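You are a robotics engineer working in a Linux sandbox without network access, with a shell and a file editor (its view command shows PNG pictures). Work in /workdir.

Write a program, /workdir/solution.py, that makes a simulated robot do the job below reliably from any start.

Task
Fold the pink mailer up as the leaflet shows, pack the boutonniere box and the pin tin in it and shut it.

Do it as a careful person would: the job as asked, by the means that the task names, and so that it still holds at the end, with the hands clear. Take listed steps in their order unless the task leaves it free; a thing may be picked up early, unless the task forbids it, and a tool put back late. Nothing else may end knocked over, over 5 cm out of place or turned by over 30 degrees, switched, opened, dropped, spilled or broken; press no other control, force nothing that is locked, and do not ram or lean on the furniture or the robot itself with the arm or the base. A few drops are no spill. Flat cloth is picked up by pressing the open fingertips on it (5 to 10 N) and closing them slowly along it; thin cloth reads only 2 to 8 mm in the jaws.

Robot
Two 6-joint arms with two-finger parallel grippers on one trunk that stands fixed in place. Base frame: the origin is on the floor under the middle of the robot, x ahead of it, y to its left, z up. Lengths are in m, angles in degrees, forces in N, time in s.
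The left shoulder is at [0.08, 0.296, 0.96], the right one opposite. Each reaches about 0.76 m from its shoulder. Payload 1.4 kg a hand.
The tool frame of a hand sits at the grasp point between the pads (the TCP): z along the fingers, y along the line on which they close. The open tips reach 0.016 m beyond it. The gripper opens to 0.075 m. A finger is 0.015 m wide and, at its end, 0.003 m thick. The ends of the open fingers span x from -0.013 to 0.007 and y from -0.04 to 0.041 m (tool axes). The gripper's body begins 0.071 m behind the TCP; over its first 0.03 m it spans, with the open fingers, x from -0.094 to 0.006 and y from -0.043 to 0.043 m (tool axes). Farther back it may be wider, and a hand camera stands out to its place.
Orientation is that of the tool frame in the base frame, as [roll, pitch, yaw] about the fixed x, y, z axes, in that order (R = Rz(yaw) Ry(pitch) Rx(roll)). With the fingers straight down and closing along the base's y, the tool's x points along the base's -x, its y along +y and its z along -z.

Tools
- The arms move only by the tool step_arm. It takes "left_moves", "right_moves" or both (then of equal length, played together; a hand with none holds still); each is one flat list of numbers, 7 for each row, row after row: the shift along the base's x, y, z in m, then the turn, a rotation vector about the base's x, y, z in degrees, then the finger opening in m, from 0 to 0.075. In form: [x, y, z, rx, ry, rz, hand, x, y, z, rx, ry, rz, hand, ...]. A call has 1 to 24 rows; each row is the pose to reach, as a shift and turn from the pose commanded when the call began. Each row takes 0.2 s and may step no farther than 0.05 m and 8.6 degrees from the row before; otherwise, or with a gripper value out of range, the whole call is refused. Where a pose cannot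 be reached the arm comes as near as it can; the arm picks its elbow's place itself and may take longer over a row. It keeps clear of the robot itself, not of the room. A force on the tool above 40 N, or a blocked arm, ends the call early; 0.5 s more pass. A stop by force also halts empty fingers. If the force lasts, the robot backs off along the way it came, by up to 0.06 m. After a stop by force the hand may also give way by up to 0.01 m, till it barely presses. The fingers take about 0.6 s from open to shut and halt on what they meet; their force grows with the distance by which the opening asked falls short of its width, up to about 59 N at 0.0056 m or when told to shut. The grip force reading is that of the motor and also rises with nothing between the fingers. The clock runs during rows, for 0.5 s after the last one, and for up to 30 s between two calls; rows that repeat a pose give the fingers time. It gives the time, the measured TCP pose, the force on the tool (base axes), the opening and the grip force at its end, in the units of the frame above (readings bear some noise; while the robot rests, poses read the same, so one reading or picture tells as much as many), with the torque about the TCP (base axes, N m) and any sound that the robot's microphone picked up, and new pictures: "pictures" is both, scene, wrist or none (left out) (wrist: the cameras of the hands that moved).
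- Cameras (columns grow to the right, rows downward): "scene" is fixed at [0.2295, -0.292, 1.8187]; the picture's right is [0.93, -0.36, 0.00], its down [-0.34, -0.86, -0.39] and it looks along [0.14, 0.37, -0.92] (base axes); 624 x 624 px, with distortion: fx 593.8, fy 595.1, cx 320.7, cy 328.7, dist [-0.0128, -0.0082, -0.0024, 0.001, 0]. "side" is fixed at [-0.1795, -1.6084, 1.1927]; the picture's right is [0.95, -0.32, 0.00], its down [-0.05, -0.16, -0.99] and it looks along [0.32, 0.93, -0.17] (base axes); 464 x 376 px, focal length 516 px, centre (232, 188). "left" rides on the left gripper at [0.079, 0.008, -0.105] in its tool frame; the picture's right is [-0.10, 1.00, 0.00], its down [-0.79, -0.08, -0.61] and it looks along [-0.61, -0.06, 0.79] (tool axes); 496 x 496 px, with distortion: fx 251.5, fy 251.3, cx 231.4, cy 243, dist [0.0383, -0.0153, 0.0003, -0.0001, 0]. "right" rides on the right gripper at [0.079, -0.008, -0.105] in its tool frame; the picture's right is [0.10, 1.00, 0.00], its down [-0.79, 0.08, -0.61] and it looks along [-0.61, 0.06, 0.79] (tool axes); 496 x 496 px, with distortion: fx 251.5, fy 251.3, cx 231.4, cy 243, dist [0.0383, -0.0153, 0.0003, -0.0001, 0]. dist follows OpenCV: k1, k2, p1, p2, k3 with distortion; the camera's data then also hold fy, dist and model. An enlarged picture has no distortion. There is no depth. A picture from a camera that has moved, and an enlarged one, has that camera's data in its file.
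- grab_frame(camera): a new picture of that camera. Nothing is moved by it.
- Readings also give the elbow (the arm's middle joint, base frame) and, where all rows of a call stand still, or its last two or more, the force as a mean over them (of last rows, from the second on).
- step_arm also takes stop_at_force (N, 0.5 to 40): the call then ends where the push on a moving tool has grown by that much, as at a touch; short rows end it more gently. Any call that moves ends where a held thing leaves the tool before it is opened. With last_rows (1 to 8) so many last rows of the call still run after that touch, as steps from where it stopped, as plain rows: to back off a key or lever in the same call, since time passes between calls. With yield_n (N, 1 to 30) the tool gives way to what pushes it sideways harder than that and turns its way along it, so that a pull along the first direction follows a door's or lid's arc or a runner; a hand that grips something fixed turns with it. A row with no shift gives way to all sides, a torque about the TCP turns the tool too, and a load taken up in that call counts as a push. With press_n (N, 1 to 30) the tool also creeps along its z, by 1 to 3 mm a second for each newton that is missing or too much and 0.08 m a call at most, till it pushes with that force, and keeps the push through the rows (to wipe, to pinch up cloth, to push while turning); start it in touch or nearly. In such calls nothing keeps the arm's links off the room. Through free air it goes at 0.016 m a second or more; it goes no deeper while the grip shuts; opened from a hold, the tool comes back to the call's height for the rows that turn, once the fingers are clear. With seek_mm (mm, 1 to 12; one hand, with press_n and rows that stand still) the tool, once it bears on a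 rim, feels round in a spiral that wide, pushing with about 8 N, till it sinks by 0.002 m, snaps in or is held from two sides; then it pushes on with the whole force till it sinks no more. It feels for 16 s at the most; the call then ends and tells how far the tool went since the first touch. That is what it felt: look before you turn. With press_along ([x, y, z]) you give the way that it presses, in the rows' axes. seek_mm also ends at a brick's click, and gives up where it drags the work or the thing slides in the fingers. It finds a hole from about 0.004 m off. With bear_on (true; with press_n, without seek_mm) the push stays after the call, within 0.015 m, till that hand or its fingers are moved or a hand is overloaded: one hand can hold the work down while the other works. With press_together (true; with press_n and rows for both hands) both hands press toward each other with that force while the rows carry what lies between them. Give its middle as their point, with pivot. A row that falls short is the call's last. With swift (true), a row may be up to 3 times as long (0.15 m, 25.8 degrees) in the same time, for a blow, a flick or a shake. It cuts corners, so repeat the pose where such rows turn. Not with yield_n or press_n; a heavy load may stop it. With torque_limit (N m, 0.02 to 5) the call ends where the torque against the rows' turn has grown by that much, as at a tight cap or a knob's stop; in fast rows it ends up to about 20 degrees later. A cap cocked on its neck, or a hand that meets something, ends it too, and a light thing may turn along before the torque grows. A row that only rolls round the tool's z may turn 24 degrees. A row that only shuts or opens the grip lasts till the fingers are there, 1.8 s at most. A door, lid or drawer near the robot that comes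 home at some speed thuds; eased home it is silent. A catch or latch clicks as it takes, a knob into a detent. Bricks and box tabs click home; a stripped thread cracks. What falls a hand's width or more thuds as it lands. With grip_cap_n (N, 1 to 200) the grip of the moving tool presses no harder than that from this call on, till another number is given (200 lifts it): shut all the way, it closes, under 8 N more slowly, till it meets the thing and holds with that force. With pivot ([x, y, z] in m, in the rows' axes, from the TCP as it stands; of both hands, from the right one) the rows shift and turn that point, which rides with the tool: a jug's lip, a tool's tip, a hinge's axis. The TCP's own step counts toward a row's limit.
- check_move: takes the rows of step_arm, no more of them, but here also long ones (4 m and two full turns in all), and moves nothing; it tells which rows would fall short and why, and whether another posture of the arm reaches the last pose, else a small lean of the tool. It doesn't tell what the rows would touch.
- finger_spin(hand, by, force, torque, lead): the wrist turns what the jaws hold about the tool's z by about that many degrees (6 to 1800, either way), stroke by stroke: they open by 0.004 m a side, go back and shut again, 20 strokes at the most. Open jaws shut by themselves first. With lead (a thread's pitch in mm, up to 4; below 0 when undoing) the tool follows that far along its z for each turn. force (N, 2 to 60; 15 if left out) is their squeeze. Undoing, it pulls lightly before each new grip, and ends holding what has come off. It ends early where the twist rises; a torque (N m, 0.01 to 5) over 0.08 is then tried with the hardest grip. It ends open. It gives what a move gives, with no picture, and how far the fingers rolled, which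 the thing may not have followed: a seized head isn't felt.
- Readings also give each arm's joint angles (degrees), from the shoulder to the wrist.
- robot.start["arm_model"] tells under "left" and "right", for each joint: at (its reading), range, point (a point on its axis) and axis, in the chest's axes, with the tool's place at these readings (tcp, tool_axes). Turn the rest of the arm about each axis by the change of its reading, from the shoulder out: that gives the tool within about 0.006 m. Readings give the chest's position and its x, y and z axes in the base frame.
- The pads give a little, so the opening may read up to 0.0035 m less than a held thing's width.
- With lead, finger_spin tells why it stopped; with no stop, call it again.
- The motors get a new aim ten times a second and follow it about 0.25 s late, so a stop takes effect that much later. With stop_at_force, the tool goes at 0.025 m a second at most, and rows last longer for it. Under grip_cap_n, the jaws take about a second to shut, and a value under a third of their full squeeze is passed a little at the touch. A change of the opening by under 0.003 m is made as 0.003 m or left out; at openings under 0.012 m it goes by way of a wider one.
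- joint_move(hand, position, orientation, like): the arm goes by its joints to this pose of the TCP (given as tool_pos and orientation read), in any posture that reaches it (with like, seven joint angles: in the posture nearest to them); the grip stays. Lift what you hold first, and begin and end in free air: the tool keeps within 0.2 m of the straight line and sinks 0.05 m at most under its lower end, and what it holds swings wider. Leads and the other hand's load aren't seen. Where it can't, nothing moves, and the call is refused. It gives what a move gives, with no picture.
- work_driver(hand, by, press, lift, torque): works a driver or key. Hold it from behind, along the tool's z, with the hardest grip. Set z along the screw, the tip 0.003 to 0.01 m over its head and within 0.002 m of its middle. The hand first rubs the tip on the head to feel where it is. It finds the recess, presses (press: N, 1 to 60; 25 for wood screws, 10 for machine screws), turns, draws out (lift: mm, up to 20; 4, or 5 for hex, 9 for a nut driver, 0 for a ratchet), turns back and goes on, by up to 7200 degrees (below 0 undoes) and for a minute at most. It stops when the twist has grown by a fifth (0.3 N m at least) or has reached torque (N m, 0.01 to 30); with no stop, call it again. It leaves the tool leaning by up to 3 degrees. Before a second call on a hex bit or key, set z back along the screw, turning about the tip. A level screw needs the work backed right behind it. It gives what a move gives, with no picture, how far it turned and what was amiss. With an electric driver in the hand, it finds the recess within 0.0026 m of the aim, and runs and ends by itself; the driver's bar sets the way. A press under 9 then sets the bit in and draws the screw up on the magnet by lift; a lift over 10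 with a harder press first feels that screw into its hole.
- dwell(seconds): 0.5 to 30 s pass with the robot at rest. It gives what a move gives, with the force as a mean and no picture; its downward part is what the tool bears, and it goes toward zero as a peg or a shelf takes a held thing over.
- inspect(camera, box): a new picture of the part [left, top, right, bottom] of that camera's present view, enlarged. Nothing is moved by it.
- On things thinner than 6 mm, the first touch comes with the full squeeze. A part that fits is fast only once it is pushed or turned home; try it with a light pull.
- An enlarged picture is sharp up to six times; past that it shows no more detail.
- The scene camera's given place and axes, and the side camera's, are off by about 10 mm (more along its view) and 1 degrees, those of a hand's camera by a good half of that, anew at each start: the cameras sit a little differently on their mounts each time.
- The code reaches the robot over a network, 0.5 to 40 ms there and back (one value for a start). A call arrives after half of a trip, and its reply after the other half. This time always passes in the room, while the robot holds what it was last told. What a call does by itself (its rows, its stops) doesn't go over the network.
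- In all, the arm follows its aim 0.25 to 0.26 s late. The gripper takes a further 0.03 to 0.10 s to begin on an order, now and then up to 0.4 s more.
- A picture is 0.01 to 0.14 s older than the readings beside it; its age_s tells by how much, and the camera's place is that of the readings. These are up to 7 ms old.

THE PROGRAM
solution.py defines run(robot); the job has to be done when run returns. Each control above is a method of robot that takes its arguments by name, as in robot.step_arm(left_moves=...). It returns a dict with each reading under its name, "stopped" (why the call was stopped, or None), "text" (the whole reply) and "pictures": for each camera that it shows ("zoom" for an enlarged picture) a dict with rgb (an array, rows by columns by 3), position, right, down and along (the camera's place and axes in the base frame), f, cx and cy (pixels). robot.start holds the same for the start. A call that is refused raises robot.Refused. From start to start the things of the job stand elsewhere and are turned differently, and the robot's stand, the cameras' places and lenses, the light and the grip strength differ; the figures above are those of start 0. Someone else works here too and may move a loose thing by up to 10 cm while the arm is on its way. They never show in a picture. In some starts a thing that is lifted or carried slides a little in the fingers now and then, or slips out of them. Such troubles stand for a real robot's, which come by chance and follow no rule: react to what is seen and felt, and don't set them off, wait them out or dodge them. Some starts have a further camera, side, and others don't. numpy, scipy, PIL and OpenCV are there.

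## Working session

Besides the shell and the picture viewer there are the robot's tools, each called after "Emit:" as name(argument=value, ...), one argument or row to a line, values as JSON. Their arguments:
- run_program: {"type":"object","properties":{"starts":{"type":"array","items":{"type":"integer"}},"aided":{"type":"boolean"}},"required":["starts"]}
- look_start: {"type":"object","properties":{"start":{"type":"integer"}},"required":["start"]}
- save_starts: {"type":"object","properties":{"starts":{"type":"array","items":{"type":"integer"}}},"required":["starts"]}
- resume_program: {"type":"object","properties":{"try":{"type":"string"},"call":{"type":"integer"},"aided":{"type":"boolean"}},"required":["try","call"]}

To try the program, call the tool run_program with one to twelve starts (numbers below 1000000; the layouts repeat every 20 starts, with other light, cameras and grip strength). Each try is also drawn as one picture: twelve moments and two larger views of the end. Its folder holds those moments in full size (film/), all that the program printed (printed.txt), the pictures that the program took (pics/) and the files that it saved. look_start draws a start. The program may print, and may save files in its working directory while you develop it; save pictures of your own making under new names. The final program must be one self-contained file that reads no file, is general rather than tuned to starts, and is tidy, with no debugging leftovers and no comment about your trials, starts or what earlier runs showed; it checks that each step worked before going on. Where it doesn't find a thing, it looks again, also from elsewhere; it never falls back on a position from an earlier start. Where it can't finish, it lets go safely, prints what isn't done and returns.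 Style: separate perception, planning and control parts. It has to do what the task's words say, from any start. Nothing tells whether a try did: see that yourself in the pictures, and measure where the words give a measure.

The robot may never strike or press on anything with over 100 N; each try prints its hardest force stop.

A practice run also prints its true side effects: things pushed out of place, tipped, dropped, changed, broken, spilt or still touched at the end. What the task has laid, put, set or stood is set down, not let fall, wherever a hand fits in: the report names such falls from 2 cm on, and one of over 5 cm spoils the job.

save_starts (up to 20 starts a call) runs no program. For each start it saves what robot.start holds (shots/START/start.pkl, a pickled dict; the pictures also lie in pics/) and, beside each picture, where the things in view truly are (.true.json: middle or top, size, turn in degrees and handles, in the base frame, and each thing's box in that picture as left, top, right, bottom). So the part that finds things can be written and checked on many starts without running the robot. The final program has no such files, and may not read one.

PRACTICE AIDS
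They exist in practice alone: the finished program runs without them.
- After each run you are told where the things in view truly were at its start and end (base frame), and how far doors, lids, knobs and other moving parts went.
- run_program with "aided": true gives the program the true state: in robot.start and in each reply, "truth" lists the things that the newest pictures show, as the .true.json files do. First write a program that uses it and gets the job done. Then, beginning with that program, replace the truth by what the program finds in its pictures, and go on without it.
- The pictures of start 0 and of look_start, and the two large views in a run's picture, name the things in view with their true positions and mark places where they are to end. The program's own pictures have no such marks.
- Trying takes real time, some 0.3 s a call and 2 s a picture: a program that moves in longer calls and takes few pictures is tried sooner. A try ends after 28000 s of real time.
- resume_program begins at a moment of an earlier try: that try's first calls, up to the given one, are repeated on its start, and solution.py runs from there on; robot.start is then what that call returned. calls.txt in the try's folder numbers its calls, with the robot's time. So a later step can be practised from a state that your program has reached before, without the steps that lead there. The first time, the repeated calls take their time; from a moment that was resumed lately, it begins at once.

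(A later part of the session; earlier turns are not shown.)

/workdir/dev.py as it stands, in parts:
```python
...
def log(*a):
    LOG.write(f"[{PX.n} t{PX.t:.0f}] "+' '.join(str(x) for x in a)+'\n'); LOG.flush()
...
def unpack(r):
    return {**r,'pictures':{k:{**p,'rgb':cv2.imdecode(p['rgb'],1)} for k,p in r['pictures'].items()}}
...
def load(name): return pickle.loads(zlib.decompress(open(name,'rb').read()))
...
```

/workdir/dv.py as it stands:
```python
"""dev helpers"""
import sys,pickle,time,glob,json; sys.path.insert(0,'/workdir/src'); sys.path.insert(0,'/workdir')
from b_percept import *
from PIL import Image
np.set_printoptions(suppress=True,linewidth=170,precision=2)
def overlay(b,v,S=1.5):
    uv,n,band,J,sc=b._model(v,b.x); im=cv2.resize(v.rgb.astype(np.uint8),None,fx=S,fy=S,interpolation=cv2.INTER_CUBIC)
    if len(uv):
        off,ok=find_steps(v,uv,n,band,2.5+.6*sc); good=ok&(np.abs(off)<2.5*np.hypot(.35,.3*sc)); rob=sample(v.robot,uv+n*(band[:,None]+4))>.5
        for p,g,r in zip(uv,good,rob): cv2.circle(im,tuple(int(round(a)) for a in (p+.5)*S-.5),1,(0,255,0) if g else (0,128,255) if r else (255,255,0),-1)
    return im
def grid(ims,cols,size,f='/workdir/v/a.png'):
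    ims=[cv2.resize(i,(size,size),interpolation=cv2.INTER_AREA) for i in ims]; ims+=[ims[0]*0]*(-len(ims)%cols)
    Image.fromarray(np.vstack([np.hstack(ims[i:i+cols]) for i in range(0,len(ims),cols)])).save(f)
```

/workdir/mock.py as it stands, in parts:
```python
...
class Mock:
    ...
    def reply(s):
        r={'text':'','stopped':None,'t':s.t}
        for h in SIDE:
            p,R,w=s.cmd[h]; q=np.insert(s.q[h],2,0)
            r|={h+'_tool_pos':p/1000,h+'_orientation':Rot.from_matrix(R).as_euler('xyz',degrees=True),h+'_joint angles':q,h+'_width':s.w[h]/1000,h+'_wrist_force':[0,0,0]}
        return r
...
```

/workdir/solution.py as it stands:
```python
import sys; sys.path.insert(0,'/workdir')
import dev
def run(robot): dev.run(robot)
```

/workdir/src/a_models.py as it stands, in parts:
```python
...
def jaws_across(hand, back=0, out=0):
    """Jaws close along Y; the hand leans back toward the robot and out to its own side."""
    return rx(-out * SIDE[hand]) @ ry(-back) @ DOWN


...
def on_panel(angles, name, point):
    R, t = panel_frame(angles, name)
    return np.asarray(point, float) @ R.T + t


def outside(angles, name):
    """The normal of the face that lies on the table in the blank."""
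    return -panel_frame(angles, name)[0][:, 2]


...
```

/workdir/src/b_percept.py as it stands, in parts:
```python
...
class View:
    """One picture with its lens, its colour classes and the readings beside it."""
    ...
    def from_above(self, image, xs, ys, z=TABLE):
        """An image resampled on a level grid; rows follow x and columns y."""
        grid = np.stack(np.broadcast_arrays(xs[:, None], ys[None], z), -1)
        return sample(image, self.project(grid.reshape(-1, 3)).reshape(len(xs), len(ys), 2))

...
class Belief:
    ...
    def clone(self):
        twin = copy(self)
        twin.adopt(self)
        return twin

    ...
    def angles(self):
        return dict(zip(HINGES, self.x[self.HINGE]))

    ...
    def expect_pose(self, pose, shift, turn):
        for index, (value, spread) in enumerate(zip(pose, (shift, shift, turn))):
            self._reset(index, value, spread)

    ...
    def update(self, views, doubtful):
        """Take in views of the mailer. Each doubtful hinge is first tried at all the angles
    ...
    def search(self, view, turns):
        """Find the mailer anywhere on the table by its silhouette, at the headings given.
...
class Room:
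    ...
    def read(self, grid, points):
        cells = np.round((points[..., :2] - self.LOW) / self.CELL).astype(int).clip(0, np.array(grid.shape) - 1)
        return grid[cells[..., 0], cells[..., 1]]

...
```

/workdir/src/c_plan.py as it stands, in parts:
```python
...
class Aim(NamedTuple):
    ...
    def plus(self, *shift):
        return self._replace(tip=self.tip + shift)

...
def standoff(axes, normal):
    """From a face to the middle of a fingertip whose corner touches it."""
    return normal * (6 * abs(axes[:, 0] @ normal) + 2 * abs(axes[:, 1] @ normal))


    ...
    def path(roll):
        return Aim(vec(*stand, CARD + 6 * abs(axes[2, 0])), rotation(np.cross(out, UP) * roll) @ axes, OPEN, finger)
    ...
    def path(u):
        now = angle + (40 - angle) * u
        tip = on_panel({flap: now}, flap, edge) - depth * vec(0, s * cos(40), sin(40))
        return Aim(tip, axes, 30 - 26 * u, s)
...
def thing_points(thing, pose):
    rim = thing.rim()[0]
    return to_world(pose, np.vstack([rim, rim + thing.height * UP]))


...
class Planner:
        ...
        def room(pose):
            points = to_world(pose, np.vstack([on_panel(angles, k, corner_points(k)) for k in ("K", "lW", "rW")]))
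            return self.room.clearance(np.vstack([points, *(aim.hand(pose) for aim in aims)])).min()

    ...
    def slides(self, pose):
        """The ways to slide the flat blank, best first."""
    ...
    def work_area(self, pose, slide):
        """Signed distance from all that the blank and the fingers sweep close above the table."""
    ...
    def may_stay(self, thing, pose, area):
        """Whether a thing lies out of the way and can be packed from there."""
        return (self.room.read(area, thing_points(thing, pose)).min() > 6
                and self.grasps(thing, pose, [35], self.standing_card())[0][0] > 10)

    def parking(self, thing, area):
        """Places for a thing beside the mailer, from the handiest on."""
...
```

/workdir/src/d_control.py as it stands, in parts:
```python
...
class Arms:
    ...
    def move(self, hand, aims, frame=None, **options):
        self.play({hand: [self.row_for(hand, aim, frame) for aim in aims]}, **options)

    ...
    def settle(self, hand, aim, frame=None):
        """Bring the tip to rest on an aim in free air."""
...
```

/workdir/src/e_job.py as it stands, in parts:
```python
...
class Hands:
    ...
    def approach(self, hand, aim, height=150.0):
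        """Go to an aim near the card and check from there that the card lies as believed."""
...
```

Emit:
run_program(
  starts=[3,0,17],
  aided=true,
)

```text
start 3: the program ran to its end; ended at 261 s after 190 calls; force stops 0; side effects: none; picture: runs/061_start3/film.png
truly, at the start (base frame, m): pink mailer middle [0.357, -0.023, 0.731], turned -95.0 degrees; boutonniere box middle [0.467, -0.245, 0.742], turned 132.0 degrees; pink mailer inside top [0.361, -0.023, 0.733], turned -95.0 degrees; pin tin middle [0.489, 0.353, 0.739], turned 49.0 degrees; pink mailer left wall top middle [0.371, 0.134, 0.731], turned to 0.0 degrees (shut 90.0, open 0.0); pink mailer left inner wall middle [0.374, 0.169, 0.731], turned to 0.0 degrees (shut 90.0, open 0.0); pink mailer left outer wall middle [0.368, 0.098, 0.731], turned to -0.0 degrees (shut 90.0, open 0.0); pink mailer left front ear middle [0.279, 0.095, 0.731], turned to -0.0 degrees (shut 90.0, open 0.0); pink mailer left back ear middle [0.454, 0.079, 0.731], turned to 0.0 degrees (shut 90.0, open 0.0); short cream rose middle [0.336, 0.383, 0.808], turned -90.0 degrees; short cream rose middle [0.246, 0.383, 0.808], turned -90.0 degrees; pink mailer front wall middle [0.269, -0.015, 0.731], turned to 0.0 degrees (shut 90.0, open 0.0); pink mailer left lid wing middle [0.542, 0.062, 0.731], turned to 0.0 degrees (shut 90.0, open 0.0); pink mailer back wall middle [0.446, -0.031, 0.731], turned to -0.0 degrees (shut 90.0, open 0.0); short red rose middle [0.336, 0.459, 0.808], turned -90.0 degrees; pink mailer lid middle [0.533, -0.038, 0.731], turned to -0.0 degrees (shut 90.0, open 0.0)
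truly, at the end (base frame, m): pink mailer middle [0.357, -0.025, 0.732], turned -96.0 degrees; boutonniere box middle [0.552, -0.254, 0.742], turned 180.0 degrees; pink mailer inside top [0.361, -0.025, 0.733], turned -96.0 degrees; pin tin middle [0.489, 0.353, 0.739], turned 49.0 degrees; short cream rose middle [0.336, 0.383, 0.808], turned -90.0 degrees; pink mailer left inner wall middle [0.378, 0.166, 0.732], turned to -0.0 degrees (shut 90.0, open 0.0); pink mailer right inner wall middle [0.336, -0.216, 0.732], turned to -0.0 degrees (shut 90.0, open 0.0); pink mailer right wall top middle [0.34, -0.181, 0.732], turned to -0.0 degrees (shut 90.0, open 0.0); pink mailer left wall top middle [0.374, 0.131, 0.732], turned to -0.0 degrees (shut 90.0, open 0.0); pink mailer right back ear middle [0.429, -0.144, 0.745], turned to -0.0 degrees (shut 90.0, open 0.0); pink mailer right lid wing middle [0.51, -0.144, 0.783], turned to -0.0 degrees (shut 90.0, open 0.0); pink mailer right outer wall middle [0.344, -0.145, 0.732], turned to 0.0 degrees (shut 90.0, open 0.0); short cream rose middle [0.246, 0.383, 0.808], turned -90.0 degrees; pink mailer left outer wall middle [0.37, 0.095, 0.732], turned to 0.0 degrees (shut 90.0, open 0.0); pink mailer left back ear middle [0.453, 0.075, 0.745], turned to 0.2 degrees (shut 90.0, open 0.0); pink mailer left front ear middle [0.282, 0.094, 0.732], turned to 0.0 degrees (shut 90.0, open 0.0)
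truly, parts that move: pink mailer left wall top turns from 90 (shut) to 0 (open) degrees: 0 at the start, 0 to 0 on the way, -0 at the end; pink mailer left inner wall turns from 90 (shut) to 0 (open) degrees: 0 at the start, 0 to 0 on the way, -0 at the end; pink mailer left outer wall turns from 90 (shut) to 0 (open) degrees: -0 at the start, -0 to 0.1 on the way, 0 at the end; pink mailer left front ear turns from 90 (shut) to 0 (open) degrees: -0 at the start, -0 to -0 on the way, 0 at the end; pink mailer left back ear turns from 90 (shut) to 0 (open) degrees: 0 at the start, 0 to 0.2 on the way, 0.2 at the end; pink mailer front wall turns from 90 (shut) to 0 (open) degrees: 0 at the start, 0 to 0.2 on the way, 0.1 at the end; pink mailer left lid wing turns from 90 (shut) to 0 (open) degrees: 0 at the start, 0 to 62.6 on the way, 26.1 at the end; pink mailer back wall turns from 90 (shut) to 0 (open) degrees: -0 at the start, -0.1 to 88.8 on the way, 26.1 at the end
UNFINISHED lift the lid the lid does not stay up

start 0: the program ran to its end; ended at 288 s after 212 calls; force stops 0; side effects: none; picture: runs/061_start0/film.png
truly, at the start (base frame, m): pink mailer middle [0.404, 0.147, 0.731], turned -116.0 degrees; boutonniere box middle [0.572, -0.164, 0.742], turned -158.0 degrees; pink mailer inside top [0.407, 0.146, 0.733], turned -116.0 degrees; pin tin middle [0.299, 0.377, 0.739], turned 121.0 degrees; pink mailer front wall middle [0.324, 0.186, 0.731], turned to 0.0 degrees (shut 90.0, open 0.0); pink mailer left front ear middle [0.373, 0.285, 0.731], turned to -0.0 degrees (shut 90.0, open 0.0); short cream rose middle [0.296, 0.483, 0.808], turned -90.0 degrees; pink mailer left outer wall middle [0.456, 0.256, 0.731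], turned to -0.0 degrees (shut 90.0, open 0.0); short cream rose middle [0.386, 0.483, 0.808], turned -90.0 degrees; pink mailer left wall top middle [0.472, 0.289, 0.731], turned to 0.0 degrees (shut 90.0, open 0.0); pink mailer right front ear middle [0.277, 0.087, 0.731], turned to -0.0 degrees (shut 90.0, open 0.0); pink mailer left inner wall middle [0.487, 0.32, 0.731], turned to 0.0 degrees (shut 90.0, open 0.0); pink mailer right outer wall middle [0.351, 0.039, 0.731], turned to -0.0 degrees (shut 90.0, open 0.0); pink mailer back wall middle [0.484, 0.109, 0.731], turned to -0.0 degrees (shut 90.0, open 0.0); pink mailer left back ear middle [0.53, 0.208, 0.731], turned to 0.0 degrees (shut 90.0, open 0.0); pink mailer right wall top middle [0.335, 0.006, 0.731], turned to 0.0 degrees (shut 90.0, open 0.0)
truly, at the end (base frame, m): pink mailer middle [0.376, -0.009, 0.732], turned -90.0 degrees; boutonniere box middle [0.526, -0.236, 0.742], turned -159.0 degrees; pink mailer inside top [0.38, -0.009, 0.733], turned -90.0 degrees; pin tin middle [0.299, 0.377, 0.739], turned 121.0 degrees; pink mailer right inner wall middle [0.377, -0.202, 0.732], turned to -0.0 degrees (shut 90.0, open 0.0); pink mailer right wall top middle [0.377, -0.166, 0.732], turned to -0.0 degrees (shut 90.0, open 0.0); pink mailer left inner wall middle [0.376, 0.183, 0.732], turned to -0.0 degrees (shut 90.0, open 0.0); pink mailer left wall top middle [0.376, 0.147, 0.732], turned to -0.0 degrees (shut 90.0, open 0.0); pink mailer right outer wall middle [0.377, -0.13, 0.732], turned to 0.0 degrees (shut 90.0, open 0.0); pink mailer left outer wall middle [0.376, 0.112, 0.732], turned to 0.0 degrees (shut 90.0, open 0.0); pink mailer right back ear middle [0.464, -0.119, 0.732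], turned to 0.1 degrees (shut 90.0, open 0.0); pink mailer left back ear middle [0.464, 0.101, 0.732], turned to 0.3 degrees (shut 90.0, open 0.0); pink mailer right front ear middle [0.289, -0.119, 0.732], turned to 0.0 degrees (shut 90.0, open 0.0); pink mailer left front ear middle [0.289, 0.101, 0.732], turned to 0.3 degrees (shut 90.0, open 0.0); pink mailer left lid wing middle [0.553, 0.092, 0.732], turned to 0.6 degrees (shut 90.0, open 0.0); pink mailer right lid wing middle [0.553, -0.107, 0.744], turned to 30.5 degrees (shut 90.0, open 0.0)
truly, parts that move: pink mailer front wall turns from 90 (shut) to 0 (open) degrees: 0 at the start, 0 to 0.1 on the way, 0.1 at the end; pink mailer left front ear turns from 90 (shut) to 0 (open) degrees: -0 at the start, -0 to 0.4 on the way, 0.3 at the end; pink mailer left outer wall turns from 90 (shut) to 0 (open) degrees: -0 at the start, -0 to 0.4 on the way, 0 at the end; pink mailer left wall top turns from 90 (shut) to 0 (open) degrees: 0 at the start, 0 to 0 on the way, -0 at the end; pink mailer right front ear turns from 90 (shut) to 0 (open) degrees: -0 at the start, -0 to -0 on the way, 0 at the end; pink mailer left inner wall turns from 90 (shut) to 0 (open) degrees: 0 at the start, 0 to 0 on the way, -0 at the end; pink mailer right outer wall turns from 90 (shut) to 0 (open) degrees: -0 at the start, -0 to 0.1 on the way, 0 at the end; pink mailer back wall turns from 90 (shut) to 0 (open) degrees: -0 at the start, -0.1 to 12.2 on the way, -0 at the end
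UNFINISHED lift the lid the lid does not stay up

start 17: the program ran to its end; ended at 429 s after 344 calls; force stops 0; side effects: none; picture: runs/061_start17/film.png
truly, at the start (base frame, m): pink mailer middle [0.244, 0.007, 0.731], turned -79.0 degrees; boutonniere box middle [0.454, -0.172, 0.742], turned -43.0 degrees; pink mailer inside top [0.247, 0.008, 0.733], turned -79.0 degrees; pin tin middle [0.478, 0.308, 0.739], turned 52.0 degrees; short red rose middle [0.286, 0.509, 0.808], turned -90.0 degrees; short cream rose middle [0.286, 0.433, 0.808], turned -90.0 degrees; short red rose middle [0.196, 0.509, 0.808], turned -90.0 degrees; short cream rose middle [0.196, 0.433, 0.808], turned -90.0 degrees; rose rack middle [0.24, 0.472, 0.755], turned -90.0 degrees; tube cap middle [0.24, 0.633, 0.736], turned -90.0 degrees; tube cap middle [0.24, 0.693, 0.736], turned -90.0 degrees; hat box middle [0.42, 0.723, 0.779], turned -90.0 degrees; pink mailer right inner wall middle [0.28, -0.181, 0.731], turned to 0.0 degrees (shut 90.0, open 0.0); pink mailer left inner wall middle [0.207, 0.196, 0.731], turned to 0.0 degrees (shut 90.0, open 0.0); pink mailer right wall top middle [0.273, -0.147, 0.731], turned to 0.0 degrees (shut 90.0, open 0.0); pink mailer left wall top middle [0.214, 0.162, 0.731], turned to 0.0 degrees (shut 90.0, open 0.0)
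truly, at the end (base frame, m): pink mailer middle [0.315, -0.022, 0.731], turned -88.0 degrees; boutonniere box middle [0.55, -0.255, 0.742], turned -1.0 degrees; pink mailer inside top [0.319, -0.022, 0.733], turned -88.0 degrees; pin tin middle [0.516, 0.298, 0.739], turned 37.0 degrees; pink mailer left lid wing middle [0.441, 0.081, 0.827], turned to 30.8 degrees (shut 90.0, open 0.0); pink mailer right lid wing middle [0.458, -0.117, 0.819], turned to 0.6 degrees (shut 90.0, open 0.0); pink mailer left back ear middle [0.388, 0.091, 0.754], turned to 0.5 degrees (shut 90.0, open 0.0); pink mailer right inner wall middle [0.323, -0.214, 0.732], turned to 0.0 degrees (shut 90.0, open 0.0); pink mailer left inner wall middle [0.307, 0.17, 0.732], turned to -0.0 degrees (shut 90.0, open 0.0); pink mailer right back ear middle [0.397, -0.129, 0.754], turned to 0.7 degrees (shut 90.0, open 0.0); pink mailer right wall top middle [0.322, -0.179, 0.732], turned to 0.1 degrees (shut 90.0, open 0.0); pink mailer left wall top middle [0.309, 0.135, 0.732], turned to -0.0 degrees (shut 90.0, open 0.0); pink mailer right outer wall middle [0.32, -0.143, 0.732], turned to 0.0 degrees (shut 90.0, open 0.0); pink mailer left outer wall middle [0.31, 0.099, 0.732], turned to 0.0 degrees (shut 90.0, open 0.0); short cream rose middle [0.286, 0.433, 0.808], turned -90.0 degrees; pink mailer lid middle [0.454, -0.016, 0.819], turned to 0.0 degrees (shut 90.0, open 0.0)
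truly, parts that move: pink mailer right inner wall turns from 90 (shut) to 0 (open) degrees: 0 at the start, 0 to 0 on the way, 0 at the end; pink mailer left inner wall turns from 90 (shut) to 0 (open) degrees: 0 at the start, 0 to 0 on the way, -0 at the end; pink mailer right wall top turns from 90 (shut) to 0 (open) degrees: 0 at the start, 0 to 0.1 on the way, 0.1 at the end; pink mailer left wall top turns from 90 (shut) to 0 (open) degrees: 0 at the start, 0 to 0 on the way, -0 at the end; pink mailer left lid wing turns from 90 (shut) to 0 (open) degrees: 0 at the start, 0 to 57.4 on the way, 30.8 at the end; pink mailer left back ear turns from 90 (shut) to 0 (open) degrees: 0 at the start, 0 to 0.5 on the way, 0.5 at the end; pink mailer right back ear turns from 90 (shut) to 0 (open) degrees: 0 at the start, 0 to 0.8 on the way, 0.7 at the end; pink mailer right outer wall turns from 90 (shut) to 0 (open) degrees: -0 at the start, -0 to 0.4 on the way, 0 at the end
UNFINISHED loosen the walls from the table a flap does not come off the table
```

```bash
cd /workdir; cat > lg.sh <<'EOF'
#!/bin/bash
# lg.sh RUN_DIR [grep-pattern]: compact log
grep -E "${2:-.}" /workdir/runs/$1/log.txt | sed -E 's/ +/ /g; s/\[ /[/g; s/ \]/]/g; s/ cpu.*//; s/^\[([0-9]+) t[0-9]+\]/\1/; s/([0-9])\.[0-9]*([] ,])/\1\2/g; s/, /,/g' | cut -c1-${3:-170}
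EOF
chmod +x lg.sh; ./lg.sh 061_start3 | sed -n '6,32p'; echo; ./lg.sh 061_start0 | sed -n '6,40p'
```

```text
14 ===== 1 slide the mailer before the robot
18 find position>park>pick bou right [467 -238 -47] true [467 -245 132 12]
25 jaws position>park>pick r 30 15 -> 45.0
33 jaws position>park>set_down r 54 200 -> 54.0
35 ===== 2 lift the lid
38 look prise>act>approach l [97] [355 -17 -4] d[-1 4 0]
48 touch act>prise>act l [187 63 6] tip [188 62 6] F [-0,-0,5]
57 look lift_lid>act>prise sl [100,100] [354 -19 -5] d[-1 4 0] lW=18
61 look act>holding>approach r [84] [353 -19 -5] d[-2 4 0] lW=17
72 touch lift_lid>act>holding r [-18 -18 5] tip [-16 -20 4] F [-2,-2,6]
76 look lift_lid>act>approach l [94] [354 -19 -5] d[-1 4 0] lW=17
90 follow lift_lid>act l aim [31 86 97] tip [31 85 99] lead [-0 1 1] F [2,-0,-0]
101 look lift_lid slr [99,94,94] [354 -20 -5] d[-2 4 0] B=18(0?!) lW=26(17?!)
104 look act>holding>approach r [83] [354 -20 -5] d[-2 4 0] B=19 lW=26(17?!)
116 touch lift_lid>act>holding r [-18 -18 5] tip [-17 -19 4] F [-3,0,9]
120 look lift_lid>act>approach l [93] [356 -20 -5] d[-1 4 0] B=19 lW=25
134 follow lift_lid>act l aim [31 86 97] tip [30 85 97] lead [2 -0 3] F [2,-0,-0]
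145 look lift_lid slr [99,95,94] [354 -21 -5] d[-2 4 0] B=22(19?) lW=26
148 look act>holding>approach r [87] [354 -20 -5] d[-2 4 0] B=22 lW=26
158 touch lift_lid>act>holding r [-18 -18 5] tip [-18 -19 4] F [-1,-1,7]
160 NOTE None | f reach,approached as far as the arm can: row 13 (row 13: the arm can't take that pose from this posture; short by 0 m and 2 degrees) lift_lid>act>approac
163 look lift_lid>act>approach l [93] [355 -21 -6] d[-1 3 0] B=23 lW=26
179 follow lift_lid>act l aim [31 86 97] tip [26 86 99] lead [-0 -3 2] F [2,-0,-1]
190 look lift_lid slr [99,96,95] [355 -21 -5] d[-2 3 0] B=26(23?) lW=26
190 UNFINISHED the lid does not stay up

14 ===== 1 slide the mailer before the robot
17 look prise>act>approach l [81] [391 155 -24] d[-11 8 1]
27 touch position>prise>act l [187 -63 5] tip [186 -64 3] F [3,-1,6]
36 look position>prise sl [72,85] [390 157 -24] d[-12 8 1] rW=17
39 look prise>act>approach l [84] [391 157 -24] d[-11 8 1] rW=17
52 touch position>prise>act l [187 -63 5] tip [188 -62 2] F [1,-1,6]
61 look position>prise sl [74,85] [390 160 -23] d[-11 8 1] rW=29
62 NOTE None | of reach,approached as far as the arm can: row 3 (row 3: the arm can't take that pose from this posture; short by 0 m and 0 degrees) position>prise>withdra
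66 look position>drag>approach r [97] [390 160 -23] d[-11 9 1] rW=29
73 jaws position>drag r 0 25 -> 2.3
75 look position>drag s [99] [368 -3 0] d[-7 8 1] rW=40
77 jaws position>drag r 8 200 -> 9.0
82 look position>drag slr [99,99,98] [366 -2 -0] d[-8 8 1] rW=30
82 ===== 2 lift the lid
85 look act>holding>approach l [81] [365 -2 0] d[-9 8 1] rW=30
92 touch lift_lid>act>holding l [-18 18 5] tip [-18 16 4] F [-3,2,7]
96 look lift_lid>act>approach r [87] [366 -2 0] d[-8 8 1] rW=30
112 follow lift_lid>act r aim [31 -86 97] tip [34 -95 82] lead [-2 7 12] F [1,-0,-1]
123 look lift_lid slr [96,98,97] [365 -2 -0] d[-9 8 1] rW=26
126 look act>holding>approach l [85] [365 -2 0] d[-9 8 1] rW=26
136 touch lift_lid>act>holding l [-18 18 5] tip [-17 18 5] F [-2,2,7]
140 look lift_lid>act>approach r [100] [365 -2 0] d[-9 8 1] rW=26
156 follow lift_lid>act r aim [31 -86 97] tip [31 -88 90] lead [-0 6 13] F [2,-0,-1]
167 look lift_lid slr [99,97,97] [365 -1 0] d[-9 9 1] rW=27
170 look act>holding>approach l [86] [364 -2 0] d[-10 8 1] rW=27
181 touch lift_lid>act>holding l [-18 18 5] tip [-17 19 4] F [-4,3,8]
185 look lift_lid>act>approach r [87] [365 -2 0] d[-10 9 1] rW=27
201 follow lift_lid>act r aim [31 -86 97] tip [31 -99 70] lead [0 6 13] F [2,0,-1]
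212 look lift_lid slr [98,98,99] [366 -0 1] d[-10 9 1] rW=31
212 UNFINISHED the lid does not stay up
```

```bash
cd /workdir; cat runs/029_start3/solution.py | cut -c1-330; head -32 runs/029_start3/printed.txt | cut -c1-130; ./lg.sh 061_start17 "=====|follow|slr" | sed -n '4,30p'
```

```text
import sys,os; sys.path.insert(0,'/workdir')
from ops import *
def run(robot):
    b=Y(robot); b.look()
    RR=OB(L,5,55); w=0
    b.hover(L,(180,150,25),RR,w); b.look()
    b.hold(R,(-10,-10),OS(R,10,15))
    T=lambda p: b.P(L,p,RR,w)
    b.mv(L,[T((178,143,6)),T((176,115,6)),T((172,102,8)),T((162,88,15))],step=0.006,pictures='wrist'); b.st('under',L)
    arc=lambda a,r=102,y=86:(56.4+r*np.cos(np.radians(a))+7*np.sin(np.radians(a)),y,r*np.sin(np.radians(a)))
    for A in ((18,25,35,45),(55,65,75,85,95)):
        b.mv(L,[T(arc(a)) for a in A],step=0.015,pictures='wrist'); b.st(A[-1],L)
    b.last=robot.dwell(seconds=3)
    b.mv(L,[T(arc(a)) for a in (80,65,50,35,25)],step=0.015,pictures='wrist'); b.st('back',L); guard(b)
    b.unhold(); b.look(); b.hold(R,(0,-143),OB(R,15,25))
    b.mv(L,[T(arc(25,88,55))],step=0.015)
    for A in ((40,55,70,85,100),(110,120,130),(135,140,145,150),(155,160)):
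        b.mv(L,[T(arc(a,85,55)) for a in A],step=0.015,pictures='wrist'); b.st(A[-1],L)
    b.side((0,0,50),90); b.last=robot.dwell(seconds=6)
    b.mv(L,[T(arc(a,85,55)) for a in range(150,60,-10)],step=0.015,pictures='wrist'); b.st('rest',L); b.side((0,0,80),90)
    b.save()
hold [-12. -11.   4.] [-1.  0. 22.] 0.0 41.7 F=13 lW=19 rI=12 | [356. -21.] -5.1
under [163.  91.  13.] [ 3.  2. -1.] 0.0 39.1 F=13 lW=47 rI=12 | [356. -21.] -5.1
45 [137.  91.  64.] [ 5.  2. -4.] 0.0 39.5 F=13 lW=47 B=31 L=4 rI=12 | [357. -21.] -5.0
95 [62. 89. 98.] [3. 2. 0.] 0.0 39.5 F=13 lW=38 B=84 L=4 rI=12 | [357. -21.] -5.0
back [155.  84.  46.] [-4.  0.  1.] 0.0 39.5 F=13 lW=24 B=41 rI=12 | [357. -21.] -5.1
hold [  -1. -145.    4.] [ 0. -1. 17.] 0.0 41.5 F=13 lW=24 B=41 rI=12 | [356. -22.] -4.8
100 [57. 58. 83.] [ 5.  2. -1.] 0.0 39.0 F=13 lW=26 B=94 L=4 rI=12 rT=2 | [355. -23.] -5.0
130 [16. 55. 66.] [ 3.  1. -0.] 0.0 39.6 F=13 lW=26 B=126 L=3 rI=12 rT=2 | [355. -22.] -4.7
150 [ 1. 52. 54.] [3. 2. 5.] 0.0 39.1 lBE=-4 F=13 lW=26 B=139 L=6 rI=12 rBE=-5 rT=2 | [355. -22.] -4.8
160 [-3. 50. 48.] [5. 2. 9.] 0.0 39.8 lBE=-10 F=13 lW=26 B=142 L=10 rI=12 rBE=-10 rT=2 | [355. -22.] -4.8
rest [95. 51. 81.] [-3.  0.  1.] 0.0 39.2 lBE=-9 F=13 lW=26 B=85 rI=12 rBE=-9 rT=2 | [354. -22.] -4.4
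112 look position>drag slr [100,98,97] [289 -11 -0] d[-3 3 1] lW=26
112 ===== 2 lift the lid
143 follow lift_lid>act l aim [31 86 97] tip [30 83 99] lead [-7 -4 4] F [4,2,-0]
154 look lift_lid slr [100,93,90] [289 -13 -0] d[-4 2 1] B=53(0?!) lW=31
154 ===== 3 loosen the walls from the table
168 look loosen_walls>advance slr [7,3,7] [17,7,9] [404 -10 0] d[81 11 -0] B=39(53?!) lW=31
```

View /workdir/runs/061_start0/film.png

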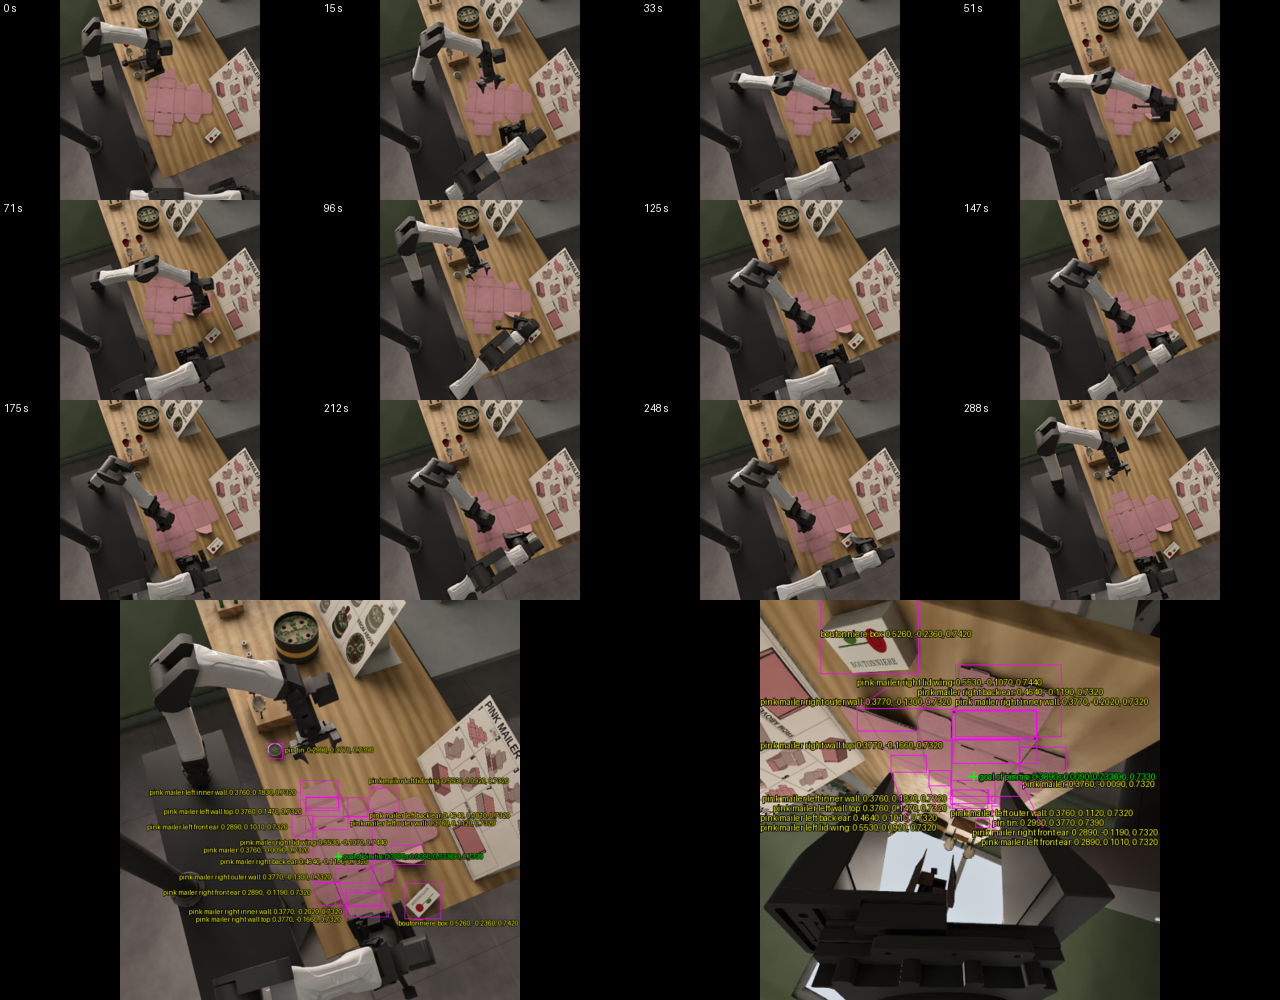

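```bash
cd /workdir; ./lg.sh 061_start17 | sed -n '/===== 3/,$p' | head -8; cat >> dv.py <<'EOF'
def replay(run,n,step=None):
    import dev
    d=pickle.load(open(f'/workdir/runs/{run}/looks/{n:04d}.pkl','rb')); job=dev.load(sorted(glob.glob(f'/workdir/runs/{run}/ck*.z'))[-1])[0]; b=job.belief
    b.x,b.P,b.seen_at,job.eyes.fixed=d['pre']; V=[]
    for k,c,r in d['shots']:
        r=dev.unpack(r); V.append(View(c,r['pictures'].get('zoom') or r['pictures'][c],d['reply']))
    return d,job,b,V
def truth_belief(b,d):
    t=b.clone(); t.x[:3]=d['pose']
    for k,a in d['A'].items(): t.x[3+HINGES.index(k)]=a
    return t
EOF
python3 - <<'EOF'
from dv import *
d,job,b,V=replay('061_start17',168); print(len(V),d['pose'],b.pose)
p,s=b.search(V[3],np.arange(-40,41,4)); print(p,s); b.expect_pose(p,10,4)
ims=[overlay(b,V[3],1)]; print(b.update([V[3]],{}),b.pose); ims+=[overlay(b,v,1) for v in V[:2]]
grid(ims,3,420)
EOF
```

```text
154 ===== 3 loosen the walls from the table
157 look loosen_walls>advance>approach r [79] [290 -13 -1] d[-4 3 1] B=53 lW=31
168 look loosen_walls>advance slr [7,3,7] [17,7,9] [404 -10 0] d[81 11 -0] B=39(53?!) lW=31
172 look prise>act>approach l [3] [15,6] [404 -10 0] d[78 11 -0] B=39(46!) lW=31
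180 touch loosen_walls>prise>act l [0 153 5] tip [0 153 7] F [-1,-0,6]
190 look loosen_walls>prise sl [7,2] [16,6] [404 -10 0] d[78 11 -0] B=39(46!) lI=10(-0!) lW=31
194 look prise>act>approach l [5] [9,1] [404 -10 0] d[78 11 -0] B=39(46!) lI=10(-0!) lW=31
198 touch loosen_walls>prise>act l [0 153 5] tip [-0 154 7] F [-0,-1,6]
4 [322.1 -21.7   0.6] [404. -10.   0.]
[348. -22.   0.] 0.5979416
[np.float64(0.1984126984126984)] [348. -22.   0.]
```

View /workdir/v/a.png

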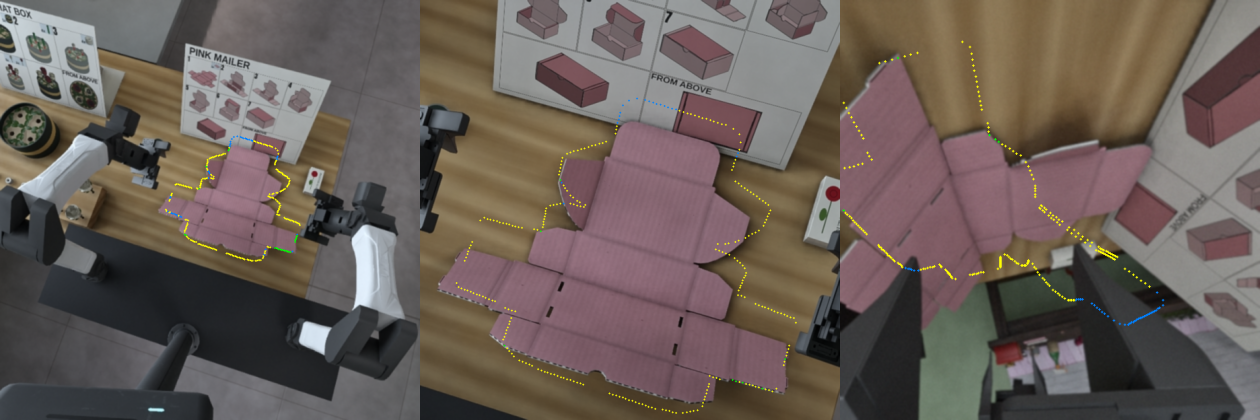

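```bash
cd /workdir; sed -n '154,166p' runs/061_start17/calls.txt | tr '\n' ';'; cat > solution.py <<'EOF'
import sys; sys.path.insert(0,'/workdir')
import dev; from dev import *
def extra(job):
    arms=job.arms; hand=RIGHT; angles,start=job.belief.angles,job.belief.pose
    axes = jaws_across(hand, np.clip(angles["B"] - 24, 15, 42))
    aim = Aim(on_panel(angles, "B", [70, 0, CARD]) - standoff(axes, outside(angles, "B")), axes, OPEN)
    job.approach(hand, aim.plus(-14, 0, 20)); arms.settle(hand, aim.plus(-10, 0, 0))
    for d in (-10,0,10,20,35,50,70,90):
        arms.move(hand,[aim.plus(d,0,0)],step=8,picture=True); dev.log(d,aim.tip,arms.tip(hand),arms.reply['right_wrist_force'],dev.PX.pose,{k:v for k,v in dev.PX.A.items() if abs(v)>2})
def run(robot): dev.run(robot,resume=('061_start17',3),extra=extra)
EOF
python3 - <<'EOF'
import dev; from dev import *
j=load('runs/061_start0/ck1.z')[0]; P=j.planner; sl=P.slides(j.belief.pose)[0]; area=P.work_area(j.belief.pose,sl); print(sl)
print(P.room.read(area,thing_points(BOX,j.places[BOX])).min(), P.may_stay(BOX,j.places[BOX],area), next(P.parking(BOX,area),None),P.room.right)
import dv; r=P.room
top=np.dstack([r.view.from_above(r.view.rgb[...,c],r.xs,r.ys) for c in range(3)]); top[~r.bare]*=[1,.6,.6]; top[area<0]*=[.6,.6,1.3]
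dv.grid([top.clip(0,255).astype(np.uint8)[30:210,40:220][::-1,::-1]],1,540)
EOF
```

```text
154 226.7 s inspect;155 232.7 s step_arm;156 233.6 s step_arm;157 233.7 s grab_frame;158 234.9 s step_arm;159 235.6 s step_arm;160 236.4 s step_arm;161 237.1 s step_arm;162 241.1 s step_arm;163 242.2 s step_arm;164 246.4 s step_arm;165 246.4 s inspect;166 246.5 s inspect;Slide(flap='rW', priser='left', prise_back=20, hold_back=8, goal=array([370.,  -9.,   0.]))
-22.4 False None -264.0
```

Emit:
resume_program(
  try="061_start17",
  call=154,
  aided=true,
)

```text
start 17: the program ran to its end; ended at 243 s after 15 calls; force stops 0; side effects: none; picture: runs/062_start17/film.png
truly, at the start (base frame, m): pink mailer middle [0.244, 0.007, 0.731], turned -79.0 degrees; boutonniere box middle [0.454, -0.172, 0.742], turned -43.0 degrees; pink mailer inside top [0.247, 0.008, 0.733], turned -79.0 degrees; pin tin middle [0.478, 0.308, 0.739], turned 52.0 degrees; short red rose middle [0.286, 0.509, 0.808], turned -90.0 degrees; short cream rose middle [0.286, 0.433, 0.808], turned -90.0 degrees; short red rose middle [0.196, 0.509, 0.808], turned -90.0 degrees; short cream rose middle [0.196, 0.433, 0.808], turned -90.0 degrees; rose rack middle [0.24, 0.472, 0.755], turned -90.0 degrees; tube cap middle [0.24, 0.633, 0.736], turned -90.0 degrees; tube cap middle [0.24, 0.693, 0.736], turned -90.0 degrees; hat box middle [0.42, 0.723, 0.779], turned -90.0 degrees; pink mailer right inner wall middle [0.28, -0.181, 0.731], turned to 0.0 degrees (shut 90.0, open 0.0); pink mailer left inner wall middle [0.207, 0.196, 0.731], turned to 0.0 degrees (shut 90.0, open 0.0); pink mailer right wall top middle [0.273, -0.147, 0.731], turned to 0.0 degrees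 (shut 90.0, open 0.0); pink mailer left wall top middle [0.214, 0.162, 0.731], turned to 0.0 degrees (shut 90.0, open 0.0)
truly, at the end (base frame, m): pink mailer middle [0.32, -0.017, 0.77], turned -93.0 degrees; boutonniere box middle [0.55, -0.255, 0.742], turned -1.0 degrees; pink mailer inside top [0.324, -0.017, 0.768], turned -93.0 degrees; pin tin middle [0.516, 0.298, 0.739], turned 37.0 degrees; pink mailer lid middle [0.482, -0.024, 0.741], turned to 0.2 degrees (shut 90.0, open 0.0); pink mailer back wall middle [0.395, -0.02, 0.734], turned to 46.1 degrees (shut 90.0, open 0.0); pink mailer left lid wing middle [0.485, 0.073, 0.753], turned to 30.8 degrees (shut 90.0, open 0.0); pink mailer right lid wing middle [0.477, -0.125, 0.741], turned to 0.6 degrees (shut 90.0, open 0.0); pink mailer left back ear middle [0.398, 0.09, 0.734], turned to 0.5 degrees (shut 90.0, open 0.0); pink mailer right back ear middle [0.388, -0.13, 0.735], turned to 0.7 degrees (shut 90.0, open 0.0); pink mailer tuck flap middle [0.565, -0.028, 0.747], turned to 0.3 degrees (shut 90.0, open 0.0); pink mailer left inner wall middle [0.329, 0.175, 0.77], turned to -0.0 degrees (shut 90.0, open 0.0); pink mailer left outer wall middle [0.326, 0.104, 0.77], turned to 0.1 degrees (shut 90.0, open 0.0); pink mailer right outer wall middle [0.315, -0.137, 0.77], turned to 0.2 degrees (shut 90.0, open 0.0); pink mailer left wall top middle [0.328, 0.14, 0.77], turned to -0.0 degrees (shut 90.0, open 0.0); pink mailer left front ear middle [0.26, 0.096, 0.829], turned to 0.2 degrees (shut 90.0, open 0.0)
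truly, parts that move: pink mailer right inner wall turns from 90 (shut) to 0 (open) degrees: 0 at the start, 0 to 0 on the way, 0 at the end; pink mailer left inner wall turns from 90 (shut) to 0 (open) degrees: 0 at the start, 0 to 0 on the way, -0 at the end; pink mailer right wall top turns from 90 (shut) to 0 (open) degrees: 0 at the start, 0 to 0.1 on the way, 0.1 at the end; pink mailer left wall top turns from 90 (shut) to 0 (open) degrees: 0 at the start, 0 to 0 on the way, -0 at the end; pink mailer left lid wing turns from 90 (shut) to 0 (open) degrees: 0 at the start, 0 to 57.4 on the way, 30.8 at the end; pink mailer left back ear turns from 90 (shut) to 0 (open) degrees: 0 at the start, 0 to 0.5 on the way, 0.5 at the end; pink mailer right back ear turns from 90 (shut) to 0 (open) degrees: 0 at the start, 0 to 0.8 on the way, 0.7 at the end; pink mailer right outer wall turns from 90 (shut) to 0 (open) degrees: -0 at the start, -0 to 0.4 on the way, 0.2 at the end
```

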